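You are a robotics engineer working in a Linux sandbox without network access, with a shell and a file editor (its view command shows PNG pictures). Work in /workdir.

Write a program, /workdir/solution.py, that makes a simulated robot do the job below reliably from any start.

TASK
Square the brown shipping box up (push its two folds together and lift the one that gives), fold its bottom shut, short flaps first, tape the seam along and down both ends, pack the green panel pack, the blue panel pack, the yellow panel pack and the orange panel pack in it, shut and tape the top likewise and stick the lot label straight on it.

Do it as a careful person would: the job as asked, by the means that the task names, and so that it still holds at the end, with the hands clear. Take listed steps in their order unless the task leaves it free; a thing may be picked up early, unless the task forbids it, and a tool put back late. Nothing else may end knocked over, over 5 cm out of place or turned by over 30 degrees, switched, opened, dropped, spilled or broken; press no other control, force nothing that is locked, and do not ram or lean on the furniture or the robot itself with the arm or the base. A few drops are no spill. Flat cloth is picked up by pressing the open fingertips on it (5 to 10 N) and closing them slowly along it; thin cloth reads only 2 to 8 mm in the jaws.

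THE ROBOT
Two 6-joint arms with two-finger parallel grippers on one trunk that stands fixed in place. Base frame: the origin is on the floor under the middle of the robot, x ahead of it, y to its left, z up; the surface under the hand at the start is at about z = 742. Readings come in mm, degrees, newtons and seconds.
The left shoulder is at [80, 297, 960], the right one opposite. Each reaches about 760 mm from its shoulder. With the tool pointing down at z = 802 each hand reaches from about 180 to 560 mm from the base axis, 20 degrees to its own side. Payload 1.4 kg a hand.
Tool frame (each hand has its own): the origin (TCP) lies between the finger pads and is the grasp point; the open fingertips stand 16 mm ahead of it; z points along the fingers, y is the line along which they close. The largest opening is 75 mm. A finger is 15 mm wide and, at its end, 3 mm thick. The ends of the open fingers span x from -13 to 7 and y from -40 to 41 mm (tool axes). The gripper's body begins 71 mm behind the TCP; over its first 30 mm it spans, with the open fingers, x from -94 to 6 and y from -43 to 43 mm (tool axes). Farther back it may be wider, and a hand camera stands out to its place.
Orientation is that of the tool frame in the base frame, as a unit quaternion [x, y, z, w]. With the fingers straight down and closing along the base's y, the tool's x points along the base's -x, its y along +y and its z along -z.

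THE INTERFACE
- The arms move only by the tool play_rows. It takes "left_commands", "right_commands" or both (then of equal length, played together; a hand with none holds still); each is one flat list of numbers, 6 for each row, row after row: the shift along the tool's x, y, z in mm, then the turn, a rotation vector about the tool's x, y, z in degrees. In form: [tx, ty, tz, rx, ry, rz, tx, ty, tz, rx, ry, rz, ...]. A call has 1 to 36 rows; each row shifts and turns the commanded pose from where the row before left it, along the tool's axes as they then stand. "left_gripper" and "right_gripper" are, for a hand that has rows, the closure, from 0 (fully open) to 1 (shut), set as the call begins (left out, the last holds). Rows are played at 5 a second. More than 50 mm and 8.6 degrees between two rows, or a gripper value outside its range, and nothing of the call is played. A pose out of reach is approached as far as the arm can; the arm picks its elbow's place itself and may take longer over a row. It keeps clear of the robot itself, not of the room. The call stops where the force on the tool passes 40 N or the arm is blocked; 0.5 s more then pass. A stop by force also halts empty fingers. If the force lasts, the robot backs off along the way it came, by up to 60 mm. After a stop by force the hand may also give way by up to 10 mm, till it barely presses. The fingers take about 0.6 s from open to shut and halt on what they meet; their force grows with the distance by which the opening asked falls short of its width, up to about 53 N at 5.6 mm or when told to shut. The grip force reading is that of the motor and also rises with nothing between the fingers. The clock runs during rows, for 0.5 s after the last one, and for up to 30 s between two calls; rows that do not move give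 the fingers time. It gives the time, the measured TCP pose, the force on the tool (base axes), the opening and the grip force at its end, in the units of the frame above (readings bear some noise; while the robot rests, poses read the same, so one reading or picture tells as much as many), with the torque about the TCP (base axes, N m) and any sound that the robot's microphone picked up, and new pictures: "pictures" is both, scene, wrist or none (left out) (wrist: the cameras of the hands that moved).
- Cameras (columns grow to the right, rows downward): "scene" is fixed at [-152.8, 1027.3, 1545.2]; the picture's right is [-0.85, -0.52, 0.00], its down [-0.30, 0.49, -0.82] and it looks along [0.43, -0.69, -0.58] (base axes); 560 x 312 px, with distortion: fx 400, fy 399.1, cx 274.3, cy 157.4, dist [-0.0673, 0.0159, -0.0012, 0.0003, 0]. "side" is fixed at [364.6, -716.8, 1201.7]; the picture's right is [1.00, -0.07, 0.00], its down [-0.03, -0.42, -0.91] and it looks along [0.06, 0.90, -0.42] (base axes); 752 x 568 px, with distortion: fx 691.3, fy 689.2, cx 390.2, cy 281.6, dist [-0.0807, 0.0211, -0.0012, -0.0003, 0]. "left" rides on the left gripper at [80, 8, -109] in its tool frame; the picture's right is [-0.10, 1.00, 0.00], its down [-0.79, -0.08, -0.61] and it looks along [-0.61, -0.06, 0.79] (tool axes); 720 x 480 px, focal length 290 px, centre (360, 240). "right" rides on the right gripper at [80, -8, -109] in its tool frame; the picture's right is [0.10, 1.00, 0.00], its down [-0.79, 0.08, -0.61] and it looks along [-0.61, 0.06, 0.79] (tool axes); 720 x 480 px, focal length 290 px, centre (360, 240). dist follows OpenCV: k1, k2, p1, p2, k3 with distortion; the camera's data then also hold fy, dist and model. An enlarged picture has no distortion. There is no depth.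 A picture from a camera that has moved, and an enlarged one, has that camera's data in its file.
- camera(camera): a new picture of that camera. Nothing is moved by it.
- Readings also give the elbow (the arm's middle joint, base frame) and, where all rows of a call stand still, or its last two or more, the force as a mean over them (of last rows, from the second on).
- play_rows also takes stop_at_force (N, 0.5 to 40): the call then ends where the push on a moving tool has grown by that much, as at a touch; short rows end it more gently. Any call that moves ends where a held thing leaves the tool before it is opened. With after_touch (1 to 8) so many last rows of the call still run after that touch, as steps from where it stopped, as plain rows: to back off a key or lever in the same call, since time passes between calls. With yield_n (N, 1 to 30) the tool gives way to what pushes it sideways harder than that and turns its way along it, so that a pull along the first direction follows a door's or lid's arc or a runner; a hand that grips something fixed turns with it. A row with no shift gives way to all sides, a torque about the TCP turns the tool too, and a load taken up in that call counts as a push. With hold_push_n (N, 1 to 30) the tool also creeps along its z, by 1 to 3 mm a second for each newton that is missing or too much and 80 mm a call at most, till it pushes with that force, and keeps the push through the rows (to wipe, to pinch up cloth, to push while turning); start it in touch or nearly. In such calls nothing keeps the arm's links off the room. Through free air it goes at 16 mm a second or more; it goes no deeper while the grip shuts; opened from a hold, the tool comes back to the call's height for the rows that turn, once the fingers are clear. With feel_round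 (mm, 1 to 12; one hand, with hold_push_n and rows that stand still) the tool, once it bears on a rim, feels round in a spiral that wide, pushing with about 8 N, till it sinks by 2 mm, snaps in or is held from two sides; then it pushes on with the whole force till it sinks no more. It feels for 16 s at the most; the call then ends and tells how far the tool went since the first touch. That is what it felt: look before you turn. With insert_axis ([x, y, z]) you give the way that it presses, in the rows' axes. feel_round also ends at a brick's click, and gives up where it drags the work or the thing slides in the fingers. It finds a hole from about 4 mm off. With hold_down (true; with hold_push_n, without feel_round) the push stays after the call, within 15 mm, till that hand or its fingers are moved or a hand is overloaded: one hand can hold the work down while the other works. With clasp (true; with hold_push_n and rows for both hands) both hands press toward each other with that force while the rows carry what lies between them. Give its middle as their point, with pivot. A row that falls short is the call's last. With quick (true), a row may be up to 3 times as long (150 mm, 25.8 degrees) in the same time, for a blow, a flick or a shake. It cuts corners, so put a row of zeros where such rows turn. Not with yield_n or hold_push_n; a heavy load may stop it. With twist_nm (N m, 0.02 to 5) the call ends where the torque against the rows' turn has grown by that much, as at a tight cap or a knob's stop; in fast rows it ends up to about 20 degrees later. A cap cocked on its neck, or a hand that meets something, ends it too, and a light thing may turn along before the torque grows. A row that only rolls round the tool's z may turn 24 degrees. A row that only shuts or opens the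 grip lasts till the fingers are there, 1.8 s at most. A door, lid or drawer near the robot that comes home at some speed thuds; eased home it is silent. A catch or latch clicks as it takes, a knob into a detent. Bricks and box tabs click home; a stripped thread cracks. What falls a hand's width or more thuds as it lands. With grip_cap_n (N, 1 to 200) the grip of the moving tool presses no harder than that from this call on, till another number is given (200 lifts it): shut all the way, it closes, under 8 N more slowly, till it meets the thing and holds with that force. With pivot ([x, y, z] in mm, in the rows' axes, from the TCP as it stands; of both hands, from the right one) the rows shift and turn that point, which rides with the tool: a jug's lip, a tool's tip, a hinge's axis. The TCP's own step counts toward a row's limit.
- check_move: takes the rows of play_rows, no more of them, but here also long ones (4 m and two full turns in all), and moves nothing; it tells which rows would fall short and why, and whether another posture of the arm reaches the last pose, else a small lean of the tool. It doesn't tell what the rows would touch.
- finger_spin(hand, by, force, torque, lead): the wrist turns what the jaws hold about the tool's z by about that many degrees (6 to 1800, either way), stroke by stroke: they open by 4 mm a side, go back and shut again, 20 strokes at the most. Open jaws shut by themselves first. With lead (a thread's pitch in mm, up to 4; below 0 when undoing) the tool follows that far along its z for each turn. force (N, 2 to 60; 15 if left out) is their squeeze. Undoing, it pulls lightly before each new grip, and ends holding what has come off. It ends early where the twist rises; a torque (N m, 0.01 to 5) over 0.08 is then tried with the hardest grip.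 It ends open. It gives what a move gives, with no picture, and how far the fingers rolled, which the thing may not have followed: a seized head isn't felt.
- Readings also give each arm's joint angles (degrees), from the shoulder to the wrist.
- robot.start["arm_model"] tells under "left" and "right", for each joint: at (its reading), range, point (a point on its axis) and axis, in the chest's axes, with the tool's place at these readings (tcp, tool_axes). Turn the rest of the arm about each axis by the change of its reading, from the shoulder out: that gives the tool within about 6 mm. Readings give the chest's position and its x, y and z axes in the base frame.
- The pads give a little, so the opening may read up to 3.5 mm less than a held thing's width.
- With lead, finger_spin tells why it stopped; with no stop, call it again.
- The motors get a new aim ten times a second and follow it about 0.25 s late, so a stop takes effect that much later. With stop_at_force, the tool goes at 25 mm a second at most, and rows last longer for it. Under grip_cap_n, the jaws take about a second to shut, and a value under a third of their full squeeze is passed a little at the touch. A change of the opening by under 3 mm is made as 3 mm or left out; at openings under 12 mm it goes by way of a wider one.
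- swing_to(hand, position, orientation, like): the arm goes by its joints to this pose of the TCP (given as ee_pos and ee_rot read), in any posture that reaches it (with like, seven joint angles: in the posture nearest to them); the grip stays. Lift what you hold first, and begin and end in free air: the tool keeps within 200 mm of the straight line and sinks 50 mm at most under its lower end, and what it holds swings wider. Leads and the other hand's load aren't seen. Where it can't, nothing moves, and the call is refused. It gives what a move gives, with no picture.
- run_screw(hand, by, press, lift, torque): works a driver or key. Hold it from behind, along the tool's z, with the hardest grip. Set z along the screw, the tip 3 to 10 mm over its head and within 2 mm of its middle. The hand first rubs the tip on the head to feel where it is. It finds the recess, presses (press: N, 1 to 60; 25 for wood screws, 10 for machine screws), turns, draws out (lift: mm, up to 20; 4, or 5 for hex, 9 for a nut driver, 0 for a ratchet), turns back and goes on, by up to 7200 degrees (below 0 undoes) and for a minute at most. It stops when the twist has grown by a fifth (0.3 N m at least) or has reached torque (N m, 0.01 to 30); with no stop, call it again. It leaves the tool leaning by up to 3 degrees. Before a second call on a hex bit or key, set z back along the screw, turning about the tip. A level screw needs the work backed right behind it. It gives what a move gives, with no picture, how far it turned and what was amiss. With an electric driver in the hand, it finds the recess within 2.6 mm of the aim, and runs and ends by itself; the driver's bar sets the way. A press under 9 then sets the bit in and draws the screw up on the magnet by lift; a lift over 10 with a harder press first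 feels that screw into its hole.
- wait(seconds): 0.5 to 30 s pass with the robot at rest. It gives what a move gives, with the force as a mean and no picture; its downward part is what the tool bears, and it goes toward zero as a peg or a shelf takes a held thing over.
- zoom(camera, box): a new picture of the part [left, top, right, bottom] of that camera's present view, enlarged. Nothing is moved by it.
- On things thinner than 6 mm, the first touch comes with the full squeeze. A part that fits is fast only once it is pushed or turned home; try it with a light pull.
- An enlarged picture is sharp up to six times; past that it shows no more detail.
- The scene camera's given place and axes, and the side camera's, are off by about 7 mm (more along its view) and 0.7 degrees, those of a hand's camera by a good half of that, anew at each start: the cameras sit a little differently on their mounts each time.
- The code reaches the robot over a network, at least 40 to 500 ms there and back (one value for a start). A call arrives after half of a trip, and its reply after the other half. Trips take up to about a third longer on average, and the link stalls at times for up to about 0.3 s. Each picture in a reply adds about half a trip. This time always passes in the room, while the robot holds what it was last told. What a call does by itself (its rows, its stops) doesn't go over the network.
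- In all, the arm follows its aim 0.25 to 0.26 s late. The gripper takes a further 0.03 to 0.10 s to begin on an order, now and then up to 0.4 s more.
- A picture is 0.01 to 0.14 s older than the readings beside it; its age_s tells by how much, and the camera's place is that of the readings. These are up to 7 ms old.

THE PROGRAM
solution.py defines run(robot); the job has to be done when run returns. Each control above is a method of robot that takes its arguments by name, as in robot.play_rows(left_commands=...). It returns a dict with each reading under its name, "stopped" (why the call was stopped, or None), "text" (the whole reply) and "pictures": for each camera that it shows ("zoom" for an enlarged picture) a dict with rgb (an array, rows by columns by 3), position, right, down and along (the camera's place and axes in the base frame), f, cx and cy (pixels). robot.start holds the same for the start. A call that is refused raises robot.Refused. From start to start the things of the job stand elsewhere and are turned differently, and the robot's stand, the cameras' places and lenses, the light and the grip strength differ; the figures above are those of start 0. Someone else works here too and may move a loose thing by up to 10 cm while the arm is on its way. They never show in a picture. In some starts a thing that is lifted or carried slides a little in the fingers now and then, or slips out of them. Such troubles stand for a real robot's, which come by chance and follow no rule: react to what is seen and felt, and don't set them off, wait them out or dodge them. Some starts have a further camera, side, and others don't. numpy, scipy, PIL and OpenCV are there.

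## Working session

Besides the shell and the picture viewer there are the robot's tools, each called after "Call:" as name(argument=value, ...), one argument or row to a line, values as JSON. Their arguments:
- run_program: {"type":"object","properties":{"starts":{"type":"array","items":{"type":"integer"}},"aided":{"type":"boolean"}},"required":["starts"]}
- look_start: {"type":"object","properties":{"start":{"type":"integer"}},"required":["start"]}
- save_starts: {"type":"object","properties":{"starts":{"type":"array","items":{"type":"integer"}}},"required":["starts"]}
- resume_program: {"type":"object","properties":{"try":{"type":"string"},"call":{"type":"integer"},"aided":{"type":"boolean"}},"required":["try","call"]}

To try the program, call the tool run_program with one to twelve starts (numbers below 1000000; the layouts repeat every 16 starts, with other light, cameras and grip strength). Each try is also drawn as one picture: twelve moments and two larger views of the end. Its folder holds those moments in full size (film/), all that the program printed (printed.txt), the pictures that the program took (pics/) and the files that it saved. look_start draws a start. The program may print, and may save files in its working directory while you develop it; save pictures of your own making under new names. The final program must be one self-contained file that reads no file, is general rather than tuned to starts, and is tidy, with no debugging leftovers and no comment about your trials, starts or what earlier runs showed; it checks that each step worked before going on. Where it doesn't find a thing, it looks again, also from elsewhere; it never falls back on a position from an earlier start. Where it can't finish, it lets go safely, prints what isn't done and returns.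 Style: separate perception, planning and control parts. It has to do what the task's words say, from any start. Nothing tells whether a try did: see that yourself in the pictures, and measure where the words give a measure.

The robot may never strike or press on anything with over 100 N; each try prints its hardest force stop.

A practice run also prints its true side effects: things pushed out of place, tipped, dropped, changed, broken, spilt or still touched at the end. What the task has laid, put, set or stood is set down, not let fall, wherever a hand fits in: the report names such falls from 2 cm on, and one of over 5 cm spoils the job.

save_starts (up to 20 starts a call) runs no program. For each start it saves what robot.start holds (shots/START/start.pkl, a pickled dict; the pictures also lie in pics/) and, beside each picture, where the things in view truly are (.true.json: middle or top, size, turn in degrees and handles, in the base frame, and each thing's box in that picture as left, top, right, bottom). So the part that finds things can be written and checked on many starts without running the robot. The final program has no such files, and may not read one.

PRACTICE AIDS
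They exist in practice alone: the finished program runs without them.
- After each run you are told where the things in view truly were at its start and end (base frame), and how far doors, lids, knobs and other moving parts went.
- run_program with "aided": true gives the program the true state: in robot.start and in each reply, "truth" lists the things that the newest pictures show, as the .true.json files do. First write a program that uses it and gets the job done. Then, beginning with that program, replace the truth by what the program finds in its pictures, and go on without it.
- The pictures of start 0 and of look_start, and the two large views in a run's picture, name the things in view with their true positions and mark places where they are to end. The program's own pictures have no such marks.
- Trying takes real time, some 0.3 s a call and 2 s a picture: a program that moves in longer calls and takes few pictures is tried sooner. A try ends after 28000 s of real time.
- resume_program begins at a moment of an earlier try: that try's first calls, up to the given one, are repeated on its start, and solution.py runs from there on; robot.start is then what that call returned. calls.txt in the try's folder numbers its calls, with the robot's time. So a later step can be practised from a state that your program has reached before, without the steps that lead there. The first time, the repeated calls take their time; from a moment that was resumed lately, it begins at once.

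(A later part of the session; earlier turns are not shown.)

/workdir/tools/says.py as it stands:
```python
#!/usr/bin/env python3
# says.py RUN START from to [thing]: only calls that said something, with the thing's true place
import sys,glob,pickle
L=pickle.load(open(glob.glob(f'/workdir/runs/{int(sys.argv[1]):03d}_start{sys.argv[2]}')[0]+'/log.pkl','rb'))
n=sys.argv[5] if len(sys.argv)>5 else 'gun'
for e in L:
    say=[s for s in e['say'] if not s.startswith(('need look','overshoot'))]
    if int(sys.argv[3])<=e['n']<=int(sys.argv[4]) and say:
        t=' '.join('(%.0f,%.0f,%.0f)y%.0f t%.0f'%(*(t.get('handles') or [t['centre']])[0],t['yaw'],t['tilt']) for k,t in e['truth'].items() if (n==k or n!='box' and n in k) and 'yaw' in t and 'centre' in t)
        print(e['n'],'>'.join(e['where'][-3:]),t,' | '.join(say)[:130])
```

View /workdir/runs/116_start193/film.png

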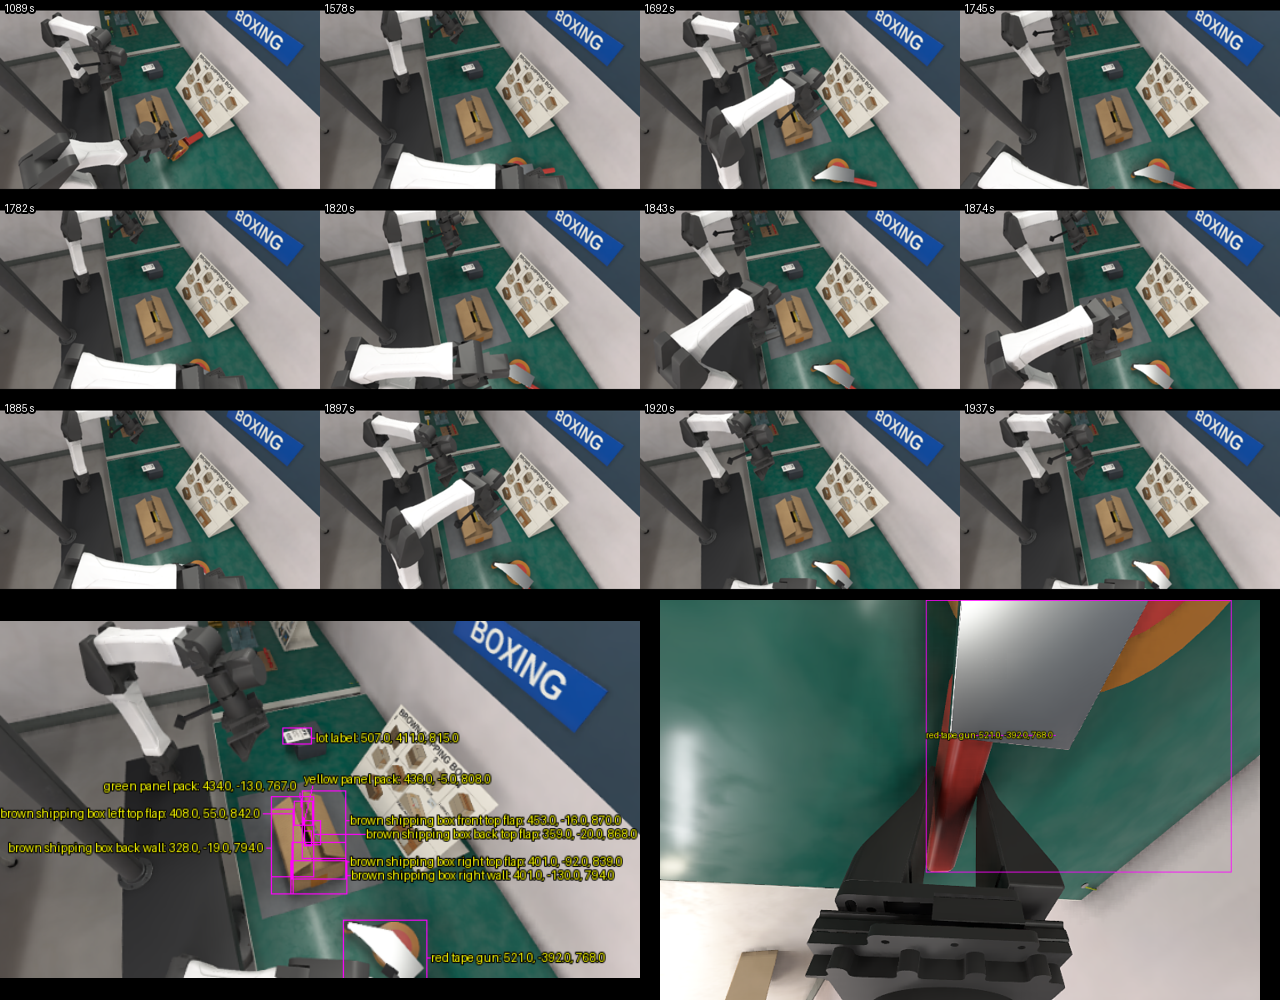

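```bash
cd /workdir && python3 tools/says.py 116 193 755 1160 gun | head -40; cat src/25_things.py; cat src/45_fitting.py
```

```text
755 lay_gun_flat>fetch_gun>take (650,-313,761)y-162 t176 see tape gun NOT FOUND
779 take>find>look_around (652,-326,761)y-167 t176 see tape gun NOT FOUND
803 take>find>look_around (653,-339,761)y-172 t174 see tape gun NOT FOUND
827 take>find>look_around (653,-353,761)y-177 t175 see tape gun NOT FOUND | PRINT Trying again: the tape gun is not to be seen.
828 main>recover (653,-355,761)y-178 t175 need fetch the tape gun 16.32
831 lay_gun_flat>fetch_gun>take (653,-356,761)y-179 t176 see tape gun NOT FOUND
855 take>find>look_around (651,-369,761)y176 t176 see tape gun NOT FOUND
879 take>find>look_around (647,-384,761)y170 t175 see tape gun NOT FOUND
903 take>find>look_around (643,-397,761)y165 t175 see tape gun NOT FOUND | PRINT Trying again: the tape gun is not to be seen.
904 main>recover (642,-399,761)y164 t176 need fetch the tape gun 16.32
907 lay_gun_flat>fetch_gun>take (641,-400,761)y163 t176 see tape gun NOT FOUND
931 take>find>look_around (636,-411,761)y159 t176 see tape gun NOT FOUND
955 take>find>look_around (628,-424,761)y153 t175 see tape gun NOT FOUND
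979 take>find>look_around (621,-434,761)y148 t176 see tape gun NOT FOUND | PRINT Trying again: the tape gun is not to be seen.
980 main>recover (619,-436,761)y147 t176 need fetch the tape gun 16.32
983 lay_gun_flat>fetch_gun>take (618,-438,761)y146 t175 see tape gun NOT FOUND
1007 take>find>look_around (611,-445,761)y142 t176 see tape gun NOT FOUND
1031 take>find>look_around (599,-456,761)y136 t175 see tape gun NOT FOUND
1055 take>find>look_around (589,-464,761)y131 t175 see tape gun NOT FOUND | PRINT Trying again: the tape gun is not to be seen.
1056 main>recover (587,-465,761)y130 t176 need fetch the tape gun 16.32
1059 lay_gun_flat>fetch_gun>take (584,-467,761)y129 t174 see tape gun NOT FOUND
1083 take>find>look_around (575,-472,761)y125 t175 see tape gun NOT FOUND
1107 take>find>look_around (564,-477,761)y119 t176 see tape gun NOT FOUND
1131 take>find>look_around (551,-482,761)y114 t176 see tape gun NOT FOUND | PRINT Trying again: the tape gun is not to be seen.
1132 main>recover (547,-483,761)y113 t175 need fetch the tape gun 16.32
1135 lay_gun_flat>fetch_gun>take (545,-484,761)y112 t174 see tape gun [ 530.9 -474.9  770.3] 114.4 [ 9.1 17.1] share 0.89 doubt 2.98 | need fetch the tape gun 4.45
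1138 lay_gun_flat>fetch_gun>take (542,-484,761)y111 t175 see tape gun [ 542.6 -485.3  769.7] 110.9 [9.5 4.3] share 1.0 doubt 2.85 | need fetch the tape gun 12.4
1141 lay_gun_flat>fetch_gun>take (543,-484,761)y111 t176 see tape gun [ 532.4 -482.4  769.9] 112.9 [10.3  9.7] share 1.0 doubt 1.77 | need fetch the tape gun 12.19
1144 lay_gun_flat>fetch_gun>take (542,-485,761)y110 t176 see tape gun [ 527.2 -481.   770. ] 114.0 [12.6 14. ] share 1.0 doubt 2.39
1153 fetch_gun>take>check_load (534,-486,762)y108 t173 Traceback (most recent call last):
  File "solution.py", line 2845, in run
    if 'main' in globals(): return main(job)
          
# ======================================================================================
# The things of the job
# ======================================================================================

# The flat or lying box has its frame on the mat under the middle of the lower long wall, the standing box in the
# middle of its upper rim; x runs along the long walls to the robot's right.
HALF_LENGTH, HALF_WIDTH, WALL, FLAP, BOARD = 113.0, 78.0, 101.0, 76.0, 3.5
LONG_WALL, SHORT_WALL, HALF_SLEEVE = 220.0, 150.0, WALL / 2 + FLAP
SHORT_HINGE, LONG_HINGE = 111.5, 76.5
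UPRIGHT_RIM, UPTURNED_RIM = MAT_Z + WALL + 1, MAT_Z + WALL + FLAP
PACK_COLOURS = ('green', 'blue', 'yellow', 'orange')
MOVABLE = ('tape gun', *PACK_COLOURS)
PACK_SIZES = ((82, 46, 40), (82, 40, 46), (46, 40, 82))      # as it lies, fallen on its side, standing on end
LABEL_SIZE, LABEL_Z = (60, 90, 0), 815.0      # the label's y runs from its free end into the feeder
LABEL_PINCH = vec(0, -35, 0)
GUN_Z = 769.0       # the gun's frame lies in the middle of its handle, with x toward its nose
STANDING_SLOPE = 21.5       # of the handle when the gun stands on its roll and tail
GUN_HUB, GUN_ROLLER = vec(130, 27, 0), vec(231, -32, 0)
CARD_LEAN, CARD_WIDTH, CARD_HEIGHT = 31.0, 440.0, 330.0


def title(name):
    return name + ' panel pack' * (name in PACK_COLOURS)


def cuboid(size, centre=(0, 0, 0)):
    return np.array(list(itertools.product((-.5, .5), repeat=3))) * size + centre


def disc(radius, centre):
    return np.array([radius * level(a) for a in range(0, 360, 20)]) + centre


class Block:
    """A box-shaped obstacle."""

    def __init__(self, pose, size, centre=(0, 0, 0)):
        self.pose, self.half = pose @ Pose(centre), np.asarray(size, float) / 2

    def corners(self):
        return self.pose @ cuboid(2 * self.half)


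class Shape:
    """How a thing looks: `layers(*joints)` gives its convex parts, as arrays of corners, for each colour; `covers` may hide them."""

    def __init__(self, layers, joints=(), spreads=(), covers=()):
        self.layers, self.covers = layers if callable(layers) else partial(dict, layers), covers
        self.joints, self.spreads = np.array(joints, float), np.array(spreads, float)


def sleeve_layers(angle):
    wall = cuboid((LONG_WALL + BOARD * sind(angle), 2 * HALF_SLEEVE, BOARD), (0, 0, BOARD / 2))
    return {'card': [np.vstack([wall, wall + SHORT_WALL * vec(cosd(angle), 0, sind(angle)) + EZ * BOARD])]}


def box_layers(depth, shear, *flaps):
    """The standing box with this shear and these angles of its left, right, near and far flaps."""
    parts = [cuboid((LONG_WALL + BOARD, SHORT_WALL + 2 * BOARD, depth), (0, 0, -depth / 2))]
    for inward, angle in zip((EX, -EX, EY, -EY), flaps):
        width, hinge = (SHORT_WALL, -inward * LONG_WALL / 2 - EZ * 4) if inward[0] else (LONG_WALL, -inward * LONG_HINGE)
        frame = Pose(hinge, axes(EZ * cosd(angle) + inward * sind(angle), np.cross(EZ, inward)))
        parts.append(frame @ cuboid((width - 6, BOARD, FLAP), (0, 0, FLAP / 2)))
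    return {'card': [part + np.outer(part[:, 1], (sind(shear), cosd(shear) - 1, 0)) for part in parts]}


class Thing:
    """A loose thing: how it looks and lies, its bulk as blocks and as spheres in its own frame, and where it is."""

    def __init__(self, name, shape, z, yaws, bulk, spheres=None, weight=0, centre=(0, 0, 0), variants=()):
        self.name, self.shape, self.z, self.yaws, self.bulk = name, shape, z, yaws, bulk
        self.spheres, self.weight, self.centre, self.variants = spheres, weight, centre, variants
        self.size, self.pose, self.source, self.joints = vec(*bulk[0][0]), None, None, shape.joints

    def blocks(self, pose=None):
        return [Block(pose or self.pose, size, centre) for size, centre in self.bulk]


def placed_spheres(pose, spheres):
    return np.column_stack([pose @ spheres[:, :3], spheres[:, 3]])


def sleeve(angle=2.0, spread=40):
    """The box lying on a long wall, its end walls raised by this angle."""
    lean, height = SHORT_WALL * cosd(angle), SHORT_WALL * sind(angle) + 2 * BOARD
    bulk = [((LONG_WALL + abs(lean) + 2 * BOARD, 2 * HALF_SLEEVE, height), (lean / 2, 0, height / 2))]
    return Thing('box', Shape(sleeve_layers, [angle], [spread]), MAT_Z, range(-135, -44, 5), bulk,
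                 variants=[partial(sleeve, other) for other in (2, 30, 60, 90) if spread])


def standing_box(rim, short=0, long=0, spread=25, variants=None):
    """The box standing with its upper rim at this height and its upper flaps folded in by these angles."""
    depth, above = rim - MAT_Z, FLAP * cosd(min(short, long)) + 1
    shape = Shape(partial(box_layers, depth), [0, short, short, long, long], [3] + [spread] * 4)
    bulk = [((2 * HALF_LENGTH, 2 * HALF_WIDTH, depth + above), (0, 0, (above - depth) / 2))]
    return Thing('box', shape, rim, range(-160, 20, 6), bulk,
                 variants=variants or [partial(standing_box, rim, *flaps) for flaps in ((0, 0), (70, 48), (90, 90))])


def pack(colour, size=PACK_SIZES[0]):
    """A pack about the middle of its top; the green one stands out from the table by its label, or else by its lighter top."""
    length, width, height = size
    body, label = [cuboid(size, (0, 0, -height / 2))], [cuboid((73, 19, 0))]
    if size == PACK_SIZES[0]:
        layers = {'label on green': label} if colour == 'green' else {colour: body, 'neutral': label}
    else:
        layers = {colour: [cuboid((length, width, 0))] if colour == 'green' else body}
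    centres = np.vstack([cuboid(vec(*size) - 22), cuboid((0, width - 22, height - 22))[:4]]) - EZ * height / 2
    return Thing(colour, Shape(layers), TABLE_Z + height, range(0, 180, 10), [(size, (0, 0, -height / 2))],
                 np.column_stack([centres, [14] * 12]), .8, (0, 0, -height / 2),
                 [partial(pack, colour, other) for other in PACK_SIZES if other != size])


def tape_gun(plate_up=False):
    """The gun lying on its side plate, or overturned, when that plate hides part of its handle and hub."""
    handle = np.vstack([cuboid((126, 21, 22)), cuboid((119, 14, 30))]) + EX * 5.5
    frame = Pose(R=turn(EY, -3.5) @ turn(EX, 180)) if plate_up else Pose()
    hub, plate = disc(36, GUN_HUB + EZ * (-22 if plate_up else 24)), np.array([(44, -22, -27), (44, 42, -27), (162, 42, -27), (246, -38, -27)])
    shape = Shape({'red behind roll' if plate_up else 'red': [frame @ handle, frame @ hub]}, covers=[frame @ plate] * plate_up)
    bulk = [((130, 24, 44), (5, 0, -7)), ((40, 56, 30), (55, 4, -14)), ((108, 108, 58), GUN_HUB), ((62, 70, 56), (214, -10, -1))]
    spheres = ([(x, 0, 0, 18) for x in (-45, -20, 5, 30, 55)] + [(x, y, z, 16) for x, y in ((200, -10), (232, -28)) for z in (-16, 0, 16)]
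               + [(*(GUN_HUB + 30 * level(a) + EZ * z), 24) for a in range(0, 360, 60) for z in (-8, 8)])
    return Thing('tape gun', shape, GUN_Z - 8 * plate_up, range(0, 360, 6),
                 [(size, frame @ centre) for size, centre in bulk], placed_spheres(frame, np.array(spheres, float)), 4.4,
                 frame @ (102, 15, -2), [partial(tape_gun, not plate_up)])


def handle_layers(slope, rise):
    bar = np.array([(x, 12.5 * cosd(a), 12.5 * sind(a)) for x in (-56, 44) for a in range(0, 360, 45)])
    return {'red behind roll': [Pose(EZ * rise, turn(EY, -slope)) @ bar]}


def propped_gun(slope=10, rise=0):
    """The gun leaning on something or standing on its roll, known only by its handle."""
    bulk = [((130, 26, 44), (5, 0, -7)), ((40, 60, 70), (60, 0, 8)), ((150, 70, 110), (155, 0, 28))]
    spheres = [(x, 0, 0, 18) for x in (-45, -20, 5, 30, 55)] + [(x, y, 20, 45) for x in (115, 190) for y in (-35, 35)]
    return Thing('tape gun', Shape(handle_layers, (slope, rise), (10, 8)), GUN_Z + 1, range(0, 360, 6), bulk,
                 np.array(spheres, float), 4.4, (95, 0, 20))


def overturned(gun):
    return gun.z < GUN_Z


def propped(gun):
    return gun.z > GUN_Z


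def lot_label():
    """The label, with the feeder that it lies on as part of its bulk."""
    return Thing('lot label', Shape({'white': [cuboid(LABEL_SIZE)]}), LABEL_Z, range(-180, 0, 10),
                 [((122, 120, 75), (0, 38, -38)), ((60, 90, 2), (0, 0, 0))],
                 np.array([(x, y, -4, 17) for x in (-15, 15) for y in (-28, 0, 28)], float))


# ======================================================================================
# Perception: fitting shapes to coloured outlines
# ======================================================================================

ON_TABLE = vec(60, 60, 1.5, 0, 0, 30)       # how far a thing may have shifted and turned, in its own axes


class Sighting:
    """A fitted pose and joints, the share and length of the outline that agree with them, and their uncertainty."""

    def __init__(self, pose, joints, share, length, doubt):
        self.pose, self.joints, self.share, self.length, self.doubt = pose, joints, share, length, doubt

    def sound(self, share=.6, doubt=3.0):
        return self.share >= share and self.doubt <= doubt and self.length > 100


def outline_samples(view, parts, covers, known):
    """Points on the visible outline of a union of convex parts: their weights on the corners, and the mm that each stands for."""
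    pixels, depths = view.project(np.vstack(parts))
    starts = np.cumsum([0] + [len(part) for part in parts])
    hulls = [start + cv2.convexHull(pixels[start:end].astype(np.float32), returnPoints=False)[:, 0]
             for start, end in zip(starts, starts[1:]) if depths[start:end].min() > 10]
    covered = np.zeros_like(known)
    weights, lengths = [np.zeros((0, len(pixels)))], []
    for hull in hulls:
        cv2.fillConvexPoly(covered, np.round(np.clip(pixels[hull], -9000, 9000)).astype(np.int32), 1)
        for i, j in zip(hull, np.roll(hull, 1)):
            length = np.linalg.norm(pixels[i] - pixels[j]) * np.sqrt(depths[i] * depths[j]) / view.f
            count = int(np.clip(length / 7, 1, 16))
            part = (np.arange(count) + .5) / count
            weights.append(np.zeros((count, len(pixels))))
            weights[-1][:, i], weights[-1][:, j] = part, 1 - part
            lengths += [length / count] * count
    weights = np.vstack(weights)
    seen = view.sample(view.blank(known * (1 - cv2.erode(covered, np.ones((5, 5)))), covers), weights @ np.vstack(parts)) > .9
    return weights[seen], np.array(lengths)[seen]


def fit_shape(shape, views, guess, spread=ON_TABLE, scales=(25, 15, 8, 5, 3, 2, 1.5, 1.5), tolerance=3):
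    """Moves a shape from a guessed pose until its outlines lie on those in the views."""
    spreads = np.r_[spread, shape.spreads]
    basis = np.diag(spreads)[spreads > 0]

    def placed(state):
        change = state @ basis
        pose, joints = guess @ Pose(change[:3], from_rotvec(change[3:6])), shape.joints + change[6:]
        return pose, joints, {colour: [pose @ part for part in parts] for colour, parts in shape.layers(*joints).items()}

    state, probe = np.zeros(len(basis)), np.diag(.4 / spreads[spreads > 0])
    for scale in scales:
        variants = [placed(state + change)[2] for change in np.vstack([0 * state, probe])]
        covers, misses, lengths = [placed(state)[0] @ cover for cover in shape.covers], [], []
        for colour, parts in variants[0].items():
            corners = np.array([np.vstack(variant[colour]) for variant in variants])
            for view in views:
                distance, known = view.outline(colour)
                weights, length = outline_samples(view, parts, covers, known)
                misses.append(view.sample(distance, weights @ corners) * view.project(weights @ corners[0])[1] / view.f)
                lengths.append(length)
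        misses, lengths = np.hstack(misses), np.concatenate(lengths)
        slopes = (misses[1:] - misses[0]) / np.diag(probe)[:, None]
        weighted = slopes * lengths / 30 / (1 + (misses[0] / scale) ** 2) ** 2 / (scale / 1.5) ** 2
        covariance = np.linalg.inv(weighted @ slopes.T + np.eye(len(state)))
        state = state - covariance @ (weighted @ misses[0] + state)
    agreeing = lengths @ (np.abs(misses[0]) < tolerance)
    doubt = np.sqrt(np.diag(basis.T @ covariance @ basis)[:6].max())
    return Sighting(*placed(state)[:2], agreeing / max(lengths.sum(), 1), agreeing, doubt)


class Chart:
    """A top view of the table's reachable part, as a grid of cells."""

    CELL, ORIGIN, CELLS = 4.0, vec(80, -900), (200, 450)

    @classmethod
    def points(cls, z):
        cells = np.moveaxis(np.indices(cls.CELLS), 0, -1)
        return np.dstack([cls.ORIGIN + cls.CELL * cells, np.full(cls.CELLS, z)])

    @classmethod
    def votes(cls, views, colour, z):
        """For each cell at this height, from -1 to 1, how far the views agree that it has this colour."""
        points = cls.points(z)
        total, count = 0, .3
        for view in views:
            known = view.known(colour)
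            total += view.sample(known * (2 * view.masks[colour].astype(np.float32) - 1), points)
            count += view.sample(known, points)
        return total / count


def likely_poses(shape, views, z, yaws, count=9):
    """The places on the table where a shape's top view matches the colours best."""
    layers = shape.layers(*shape.joints)
    reach = int(max(np.linalg.norm(np.vstack(parts)[:, :2], axis=1).max() for parts in layers.values()) / Chart.CELL) + 5
    scores = np.zeros((len(yaws),) + Chart.CELLS, np.float32)
    for weight, (colour, parts) in zip((1, .6), layers.items()):
        low, high = np.percentile(parts[0][:, 2], (0, 100)) + z
        votes = np.min([Chart.votes(views, colour, height) for height in ((low, high) if high - low > 90 else (high,))], axis=0)
        for score, yaw in zip(scores, yaws):
            inside = np.zeros((2 * reach + 1,) * 2, np.float32)
            for k, part in enumerate([*parts, *shape.covers]):
                cells = (flat_pose((0, 0, 0), yaw) @ part)[:, 1::-1] / Chart.CELL + reach
                cv2.fillConvexPoly(inside, cv2.convexHull(np.round(cells).astype(np.int32)), int(k < len(parts)))
            rim = cv2.dilate(inside, np.ones((7, 7))) - inside
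            score += weight * cv2.filter2D(votes, -1, inside / inside.sum() - rim / rim.sum(), borderType=cv2.BORDER_CONSTANT)
    poses = []
    for _ in range(count):
        k, i, j = np.unravel_index(scores.argmax(), scores.shape)
        poses.append(flat_pose((*(Chart.ORIGIN + Chart.CELL * vec(i, j)), z), yaws[k]))
        scores[:, max(i - 6, 0):i + 7, max(j - 6, 0):j + 7] = -9
    return poses


def best_sighting(sightings):
    return max(sightings, key=lambda s: s.share * min(1, 3 / s.doubt) * s.length ** .2)


def search_shape(shape, views, z, yaws, guesses=()):
    """Finds a shape anywhere on the table."""
    sightings = []
    for pose in [at_height(guess, z) for guess in guesses] + likely_poses(shape, views, z, yaws):
        sightings.append(fit_shape(shape, views, pose))
        sighting = best_sighting(sightings)
        if len(sightings) >= len(guesses) + 3 and sighting.sound(.75):
            break
    return best_sighting([sighting, fit_shape(shape, views, sighting.pose)])
```

```bash
cd /workdir && cat src/47_scene.py; cat src/80_worker.py
```

```text
# ======================================================================================
# Perception: the table and what lies on it
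# ======================================================================================

SURVEY_POSTURES = [[-15, -8, 103, 85, 90, -15], [-15, 10, 87, 70, 88, -10], [35, 16, 80, 82, 90, 22], [40, -6, 103, 84, 90, 40]]
FURNITURE = [Block(Pose((500, 0, TABLE_Z - 100)), (1400, 2400, 200)), Block(Pose((0, 0, 826)), (338, 880, 82))]
NOT_YET_SEEN = [Block(Pose((615, 0, 885), turn(EY, CARD_LEAN)), (12, 1460, 340)), Block(Pose((500, 0, 790)), (700, 1400, 100))]


class Scene(dict):
    """The loose things by name, the table's outline and the fixed obstacles."""

    def __init__(self):
        super().__init__((thing.name, thing) for thing in (sleeve(spread=0), tape_gun(), lot_label(), *map(pack, PACK_COLOURS)))
        self.fixed, self.table = FURNITURE + NOT_YET_SEEN, None

    def put(self, thing, pose):
        self[thing.name], thing.pose = thing, pose
        return thing

    def blocks(self, *without):
        return self.fixed + [block for name, thing in self.items() if thing.pose and name not in without for block in thing.blocks()]

    def inset(self, points):
        """How far the outermost of these points lies inside the table's edge."""
        return min(cv2.pointPolygonTest(self.table, (float(x), float(y)), True) for x, y, *_ in points)

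    def holds(self, sighting):
        """Whether a sighting lies on the table, which may go on unseen toward the robot."""
        return self.table is None or max(self.inset([sighting.pose.p + EX * ahead]) for ahead in (0, 150)) > -5


def find_card(points):
    """The leaning instruction card, as the plane that most of the scene points above the table lie on."""
    points = points[(points[:, 2] > TABLE_Z + 20) & (points[:, 2] < TABLE_Z + 300) & (np.abs(points[:, 1]) < 600)]
    most, card = 0, None
    for yaw in range(-35, 36):
        R = turn(EZ, yaw) @ turn(EY, CARD_LEAN)
        depth, across, _ = (points @ R).T
        near = np.abs(depth - np.arange(-100, 500, 3)[:, None]) < 5
        on = near[near.sum(1).argmax()]
        if on.sum() > most:
            middle = R @ vec(depth[on].mean(), np.percentile(across[on], (2, 98)).mean(), 0)
            most, card = on.sum(), Pose(middle + R[:, 2] * (TABLE_Z - middle[2]) / R[2, 2], R)
    if most < 30:
        raise Failure('the instruction card is not found')
    return Block(card, (60, CARD_WIDTH + 30, CARD_HEIGHT), (28, 0, CARD_HEIGHT / 2))


def find_table(views):
    """The outline of the table top, as a convex polygon."""
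    green = cv2.morphologyEx((Chart.votes(views, 'table', TABLE_Z) > .2).astype(np.uint8), cv2.MORPH_OPEN, np.ones((3, 3)))
    count, labels = cv2.connectedComponents(green)
    pieces = [Chart.points(0)[labels == k][:, :2] for k in range(1, count)]
    pieces = [piece for piece in pieces if len(piece) > 100 and np.abs(piece[:, 1]).min() < 500]
    if not pieces:
        raise Failure('the table is not found')
    return cv2.convexHull(np.vstack(pieces).astype(np.float32))[:, 0]


def recognise(thing, views, scene):
    """Looks for a thing where it was, then round about, anywhere and in its other forms; gives it and its sighting, or None."""
    guesses, found = [], []
    if thing.pose:
        sighting = fit_shape(thing.shape, views, at_height(thing.pose, thing.z))
        if sighting.sound(.8) or sighting.sound(.95, 4.5):
            return thing, sighting
        guesses = [sighting.pose] + [thing.pose.moved(70 * level(bearing)) for bearing in range(0, 360, 60)]
        found = [(thing, sighting)]
    for form in [thing] + [variant() for variant in thing.variants]:
        found.append((form, search_shape(form.shape, views, form.z, form.yaws, guesses)))
        if found[-1][1].sound(.8) and scene.holds(found[-1][1]):
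            break

    def trust(item):
        form, sighting = item
        before = thing.pose or sighting.pose
        turned = abs(wrap(sighting.pose.yaw - before.yaw, form.yaws.stop - form.yaws.start))
        return sighting.share - .04 * (form is not thing) - .1 * (before.gap(sighting.pose)[0] > 120) - .41 * (turned > 100)
    found = [(form, sighting) for form, sighting in found
             if sighting.sound() and scene.holds(sighting) and (form is thing or sighting.length > 340)]
    return max((item for item in found if trust(item) > .6), key=trust, default=None)


def find_propped_gun(views, scene):
    """Notes a gun that does not lie flat, from its handle and from the end at which the roll shows; None if it is not seen."""
    gun, roll = propped_gun(), np.array(list(itertools.product(range(90, 171, 20), range(-70, 71, 10), (0, 30))))

    def orange(pose):
        return sum(view.sample(view.masks['orange'] * view.clear, pose @ roll).sum() for view in views)
    guesses = [max(pose, pose @ flat_pose((0, 0, 0), 180), key=orange) for pose in likely_poses(gun.shape, views, gun.z, gun.yaws)]
    sighting = best_sighting([fit_shape(gun.shape, views, fit_shape(gun.shape, views, guess).pose, tolerance=7) for guess in guesses])
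    return scene.put(propped_gun(*sighting.joints), at_height(sighting.pose, gun.z)) if sighting.sound() and scene.holds(sighting) else None


def height_error(scene, views):
    """By how much the calibrated arms see the things on the table too high."""
    free = ON_TABLE + (0, 0, 5, 0, 0, 0)
    errors = [fit_shape(thing.shape, views, thing.pose, free).pose.p[2] - thing.z for thing in scene.values() if thing.pose]
    return float(np.median(errors or 0))


def long_flap_angles(box):
    """How far each hand's long flap is seen to be folded in; one that only leans a little has not been creased."""
    return {hand: angle * (angle > 25) for hand, angle in zip(('right', 'left'), box.joints[3:])}


TAPE_CONTRAST = .12


def patch_tint(view, centre, u, v):
    """The hue of a small rectangle with these half sides, or None where it is hidden or seen edge on."""
    points = centre + np.array([a * u + b * v for a in np.linspace(-1, 1, 9) for b in np.linspace(-1, 1, 9)])
    if view.sample(view.clear, points).min() > .9 and unit(view.pose.p - centre) @ unit(np.cross(u, v)) > .3:
        return np.array([np.median(view.sample(tint, points)) for tint in view.tints[:2]])


def tape_contrasts(box, views):
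    """How the hue along the tape's way, from one end wall to the other, differs from the card beside it; NaN where unseen."""
    stations = [((x, 0, 2), EX) for x in np.linspace(-96, 96, 9)] + [((end * HALF_LENGTH, 0, -28), -end * EZ) for end in (-1, 1)]
    contrasts = []
    for point, along in stations:
        rows = [[patch_tint(view, box @ (point + EY * y), box.R @ along * 9, box.R[:, 1] * 9) for y in (-12, 12, -44, 44)] for view in views]
        contrasts.append(max((np.linalg.norm(row[k] - row[k + 2]) for row in rows for k in (0, 1)
                              if row[k] is not None and row[k + 2] is not None), default=np.nan))
    return np.array(contrasts)


def shows_taped_top(views, box):
    """Whether there is tape all along the middle of this rim, as there cannot be on an open box."""
    strip = box @ np.array(list(itertools.product(range(-96, 97, 6), range(-12, 13, 6), [2])))
    return sum(view.sample((view.masks['orange'] - .7) * view.clear, strip).sum() for view in views) > 0


def moved_to(thing, views, scene):
    """The new place of a thing, if these views show that it has been shifted."""
    sighting = fit_shape(thing.shape, views, thing.pose)
    if not sighting.sound(.7, np.inf):
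        sighting = search_shape(thing.shape, views, thing.z, thing.yaws)
    shifted = sighting.sound(.8) and scene.holds(sighting) and 18 < thing.pose.gap(sighting.pose)[0] < 130
    return at_height(sighting.pose, thing.z) if shifted else None


def seen_grip(thing, grip, view):
    """The grip in which a hand's own view shows what it held in this grip; None if that is askew, or if the gun droops."""
    nearest = {colour: [max((grip.inv() @ part for part in parts), key=lambda part: part[:, 0].mean())]
               for colour, parts in thing.shape.layers().items()}
    is_pack = thing.name in PACK_COLOURS
    sighting = fit_shape(Shape(nearest), [view], view.tool, vec(12, 1, 4 if is_pack else 10, 0, 0, 0))
    shift = view.tool.inv() @ sighting.pose
    return grip @ shift.inv() if (sighting.share > .35 if is_pack else sighting.share > .7 and shift.p[2] < 5) else None


def shows_pack(views, colour, box, top):
    """Whether a pack's colour shows inside the open box, where the pack would have its top at this height."""
    points = at_height(box, top) @ np.array(list(itertools.product(range(-104, 105, 4), range(-68, 69, 4), [0])))
    shade = {'green': 'table', 'orange': 'deep orange'}.get(colour, colour)
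    return any(view.sample(view.masks[shade] * view.clear, points).sum() * 16 > 800 for view in views)


def label_twist(label, views, expected):
    """How a pinched label is shifted and turned in its plane from this pose; None if it is not seen there."""
    pinch = Pose(LABEL_PINCH)
    sighting = max((fit_shape(label.shape, views, expected @ pinch @ Pose(R=turn(EZ, twist) @ turn(EX, -4)) @ pinch.inv(), vec(8, 8, 4, 6, 4, 10))
                    for twist in (0, -10, 10)), key=lambda sighting: sighting.share)
    offset = expected.inv() @ sighting.pose
    return flat_pose(offset.p * (1, 1, 0), offset.yaw) if sighting.share > .55 else None


# ======================================================================================
# Control: looking, picking up and setting down
# ======================================================================================

ATTEMPTS = 6


class Worker:
    """The robot's basic skills."""

    def __init__(self, robot):
        self.rig, self.scene = Rig(robot), Scene()
        self.plan = Planner(self.rig.arms, self.scene)

    def persist(self, action, *arguments):
        """Does something, backing off and starting anew after each setback."""
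        for attempt in range(ATTEMPTS):
            try:
                if attempt:
                    self.recover()
                return action(*arguments)
            except Setback as setback:
                if attempt == ATTEMPTS - 1:
                    raise
                print('Trying again: %s.' % setback)

    def recover(self):
        """Takes the hands off whatever they touch, and sets a pack or the gun back where it was taken from."""
        rig, paths = self.rig, {}
        for hand in HANDS:
            tool = rig.tool(hand)
            ways = [tool.moved(EZ * up - tool.R[:, 2] * back) for up, back in ((15, 35), (35, 10), (0, 35), (0, 15), (0, 0))]
            motions = [Motion(hand, [way], rig.opening(hand), rig.loads[hand]) for way in ways]
            paths[hand] = [tool] + self.plan.choose(motions, self.plan.space(spheres=rig.spheres(OTHER[hand])))[0].steps
        rig.follow(paths, step=10)
        for hand, load in rig.loads.items():
            if load and load.thing.name in MOVABLE:
                if rig.opening(hand) < 12:
                    rig.loads[hand] = None
                else:
                    self.set_down(hand, load.thing.source)

    def go(self, hand, goal, opening=None, then=()):
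        """Takes a hand to a pose; the other hand first makes way for that and for the waypoints that follow."""
        rig, other = self.rig, OTHER[hand]
        there = self.plan.swept([Motion(hand, [goal, *then], WIDEST, rig.loads[hand])])
        pressing = rig.last[other] and rig.last[other].push.any()
        if not pressing and not rig.loads[other] and apart(there, rig.spheres(other)) < (30 if then else 5):
            rig.travel(other, self.rest_pose(other), self.scene.blocks())
        rig.travel(hand, goal, self.scene.blocks(), opening)

    def rest_pose(self, hand):
        return self.rig.arms[hand].pose_at(vec(*SURVEY_POSTURES[0]))

    def perform(self, motions, step=10):
        """Brings both hands to the box and leads them through their motions together."""
        for motion in motions:
            self.go(motion.hand, motion.steps[0], motion.opening)
        self.confirm_box()
        self.rig.follow({motion.hand: motion.steps[1:] for motion in motions}, step=step)

    # ---- looking

    def look_around(self, aside=0, ahead=0):
        """Views of the whole table from both hands, turned aside and pitched ahead by these angles."""
        rig, views = self.rig, []
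        for posture in np.array(SURVEY_POSTURES, float) - (aside, 0, 0, ahead, 0, aside):
            for hand in HANDS:
                pose = rig.arms[hand].forward(posture)
                space = self.plan.space(spheres=rig.spheres(OTHER[hand]))
                if not rig.loads[hand] and self.plan.rate(Motion(hand, [pose], WIDEST), space=space) > -30 \
                        and space.clearance(rig.body(hand, WIDEST), posture) > 10:
                    rig.travel(hand, rig.arms[hand].pose_at(posture), self.scene.blocks(), WIDEST)
                    views += rig.look(hand)
        return views

    def note(self, name, views):
        """Updates a thing's place from these views; gives the thing if they show it."""
        found = recognise(self.scene[name], views, self.scene) if views else None
        if not found:
            return None
        thing, sighting = found
        thing.joints = sighting.joints
        return self.scene.put(thing, at_height(sighting.pose, thing.z))

    def find(self, name, views=()):
        """Finds a thing in these views, or else by looking around from several places."""
        thing, further = self.note(name, views), []
        for angles in ((0, 0), (25, 0), (10, 22)):
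            if not thing:
                further += self.look_around(*angles)
                thing = self.note(name, further)
        if not thing and name == 'tape gun':
            thing = find_propped_gun(further, self.scene)
        if not thing:
            raise Setback('the %s is not to be seen' % title(name))
        return thing

    def face(self, hand, point, bearing, *standoff):
        """Points a hand's camera at a place."""
        space = self.plan.space(spheres=self.rig.spheres(OTHER[hand]))
        self.go(hand, self.plan.viewpoint(hand, point, bearing, space, *standoff), WIDEST)

    def watch_box(self, bearings=(-60, 60)):
        """Views of the box from each free hand."""
        middle = self.scene['box'].blocks()[0].pose.p
        hands = [hand for hand in HANDS if not self.rig.loads[hand]]
        for hand in hands:
            self.face(hand, middle, bearings[HANDS.index(hand)])
        return self.rig.look(*hands)

    def see_box(self, form=None, pose=None):
        """Looks at the box, which is expected to have this form and pose."""
        self.scene.put(form or self.scene['box'], pose or self.scene['box'].pose)
        return self.find('box', self.watch_box())

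    def confirm_box(self):
        """A last look from where the hands are, to make sure that the box and the things round it are where they expect them."""
        box, views = self.scene['box'], self.rig.look(*HANDS)
        sighting = fit_shape(Shape(box.shape.layers, box.joints, box.shape.spreads), views, box.pose, tolerance=7)
        if sighting.share < .5 or sighting.sound() and moved_much(box.pose, sighting.pose, 18, 8):
            self.note('box', views)
            raise Setback('the box has moved')
        if self.keep_track(views):
            raise Setback('something has been moved')

    def keep_track(self, views):
        """Notes the packs and the gun where these views show them shifted; tells whether any is."""
        things = [thing for name, thing in self.scene.items() if name in MOVABLE and thing.pose]
        places = [(thing, moved_to(thing, views, self.scene)) for thing in things]
        return any([self.scene.put(thing, place) for thing, place in places if place])

    # ---- picking up and setting down

    def locate(self, name):
        return self.scene[name] if self.scene[name].pose else self.find(name)

    def take(self, hand, name, choose_grip, force=None):
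        """Grips a thing where a last look from above finds it, and lifts it; gives the tool's pose at the grip."""
        rig, thing, (opening, usual_force) = self.rig, self.locate(name), HANDLING[name]
        for _ in range(ATTEMPTS):
            grip, expected = choose_grip(thing), thing.pose
            above = self.plan.hover(hand, expected @ grip, (75, 55))
            self.go(hand, above, opening)
            views = rig.look(hand)
            thing = self.find(name, views)
            if not self.keep_track(views) and not moved_much(expected, thing.pose) and not moved_much(above, rig.target(hand)):
                break
        else:
            raise Setback('the %s does not stay put' % title(name))
        tool = thing.pose @ grip
        self.plan.missed.append(tool)
        rig.move(hand, withdrawn(tool, 38), step=12, openings={hand: self.plan.opening(hand, thing, tool)})
        rig.settle(hand)
        rig.shift(hand, tool.p - withdrawn(tool, 38).p, step=9)
        rig.settle(hand, goal=tool)
        rig.grip(hand, 0, 5, grip_cap_n=force or usual_force)
        if abs(rig.opening(hand) - thing.size[1]) > 8 or rig.tool(hand).gap(tool)[0] > 10:
            rig.grip(hand, opening, grip_cap_n=200)
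            rig.move(hand, above)
            self.note(name, rig.look(hand))
            raise Setback('the grip on the %s missed' % title(name))
        self.plan.missed.pop()
        rig.loads[hand] = Load(thing, grip if name in PACK_COLOURS else squared(grip))
        thing.source, thing.pose = thing.pose, None
        self.check_load(hand)
        rig.move(hand, withdrawn(tool, 55), step=9)
        return tool

    def check_load(self, hand):
        """Notes how the held thing lies between the fingers; tells whether it is seen to sit properly."""
        rig, load = self.rig, self.rig.loads[hand]
        grip = seen_grip(load.thing, load.grip, *rig.look(hand))
        rig.loads[hand] = Load(load.thing, grip or load.grip)
        return bool(grip)

    def release(self, hand, opening):
        self.rig.last[hand], self.rig.loads[hand] = Step(self.rig.target(hand)), None
        self.rig.shift(hand, 0 * EZ)
        self.rig.grip(hand, opening, grip_cap_n=200)

    def set_down(self, hand, place):
        """Sets the held thing down on the table."""
        rig, thing = self.rig, self.rig.loads[hand].thing
        self.go(hand, self.plan.hover(hand, place @ rig.loads[hand].grip, (55,) if thing.name in PACK_COLOURS else (110, 80, 55)))
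        self.check_load(hand)
        tool = place @ rig.loads[hand].grip
        rig.move(hand, tool.moved(EZ * 40), tool.moved(EZ * 8), step=10)
        rig.move(hand, tool.moved(-EZ), step=4)
        return self.let_lie(hand, thing, place)

    def let_lie(self, hand, thing, place):
        """Lets go of a thing that has come down at this place, and sees where it lies."""
        self.release(hand, HANDLING[thing.name][0])
        self.scene.put(thing, place)
        self.rig.move(hand, withdrawn(self.rig.target(hand), 56), step=15)
        return self.find(thing.name, self.rig.look(hand))
```

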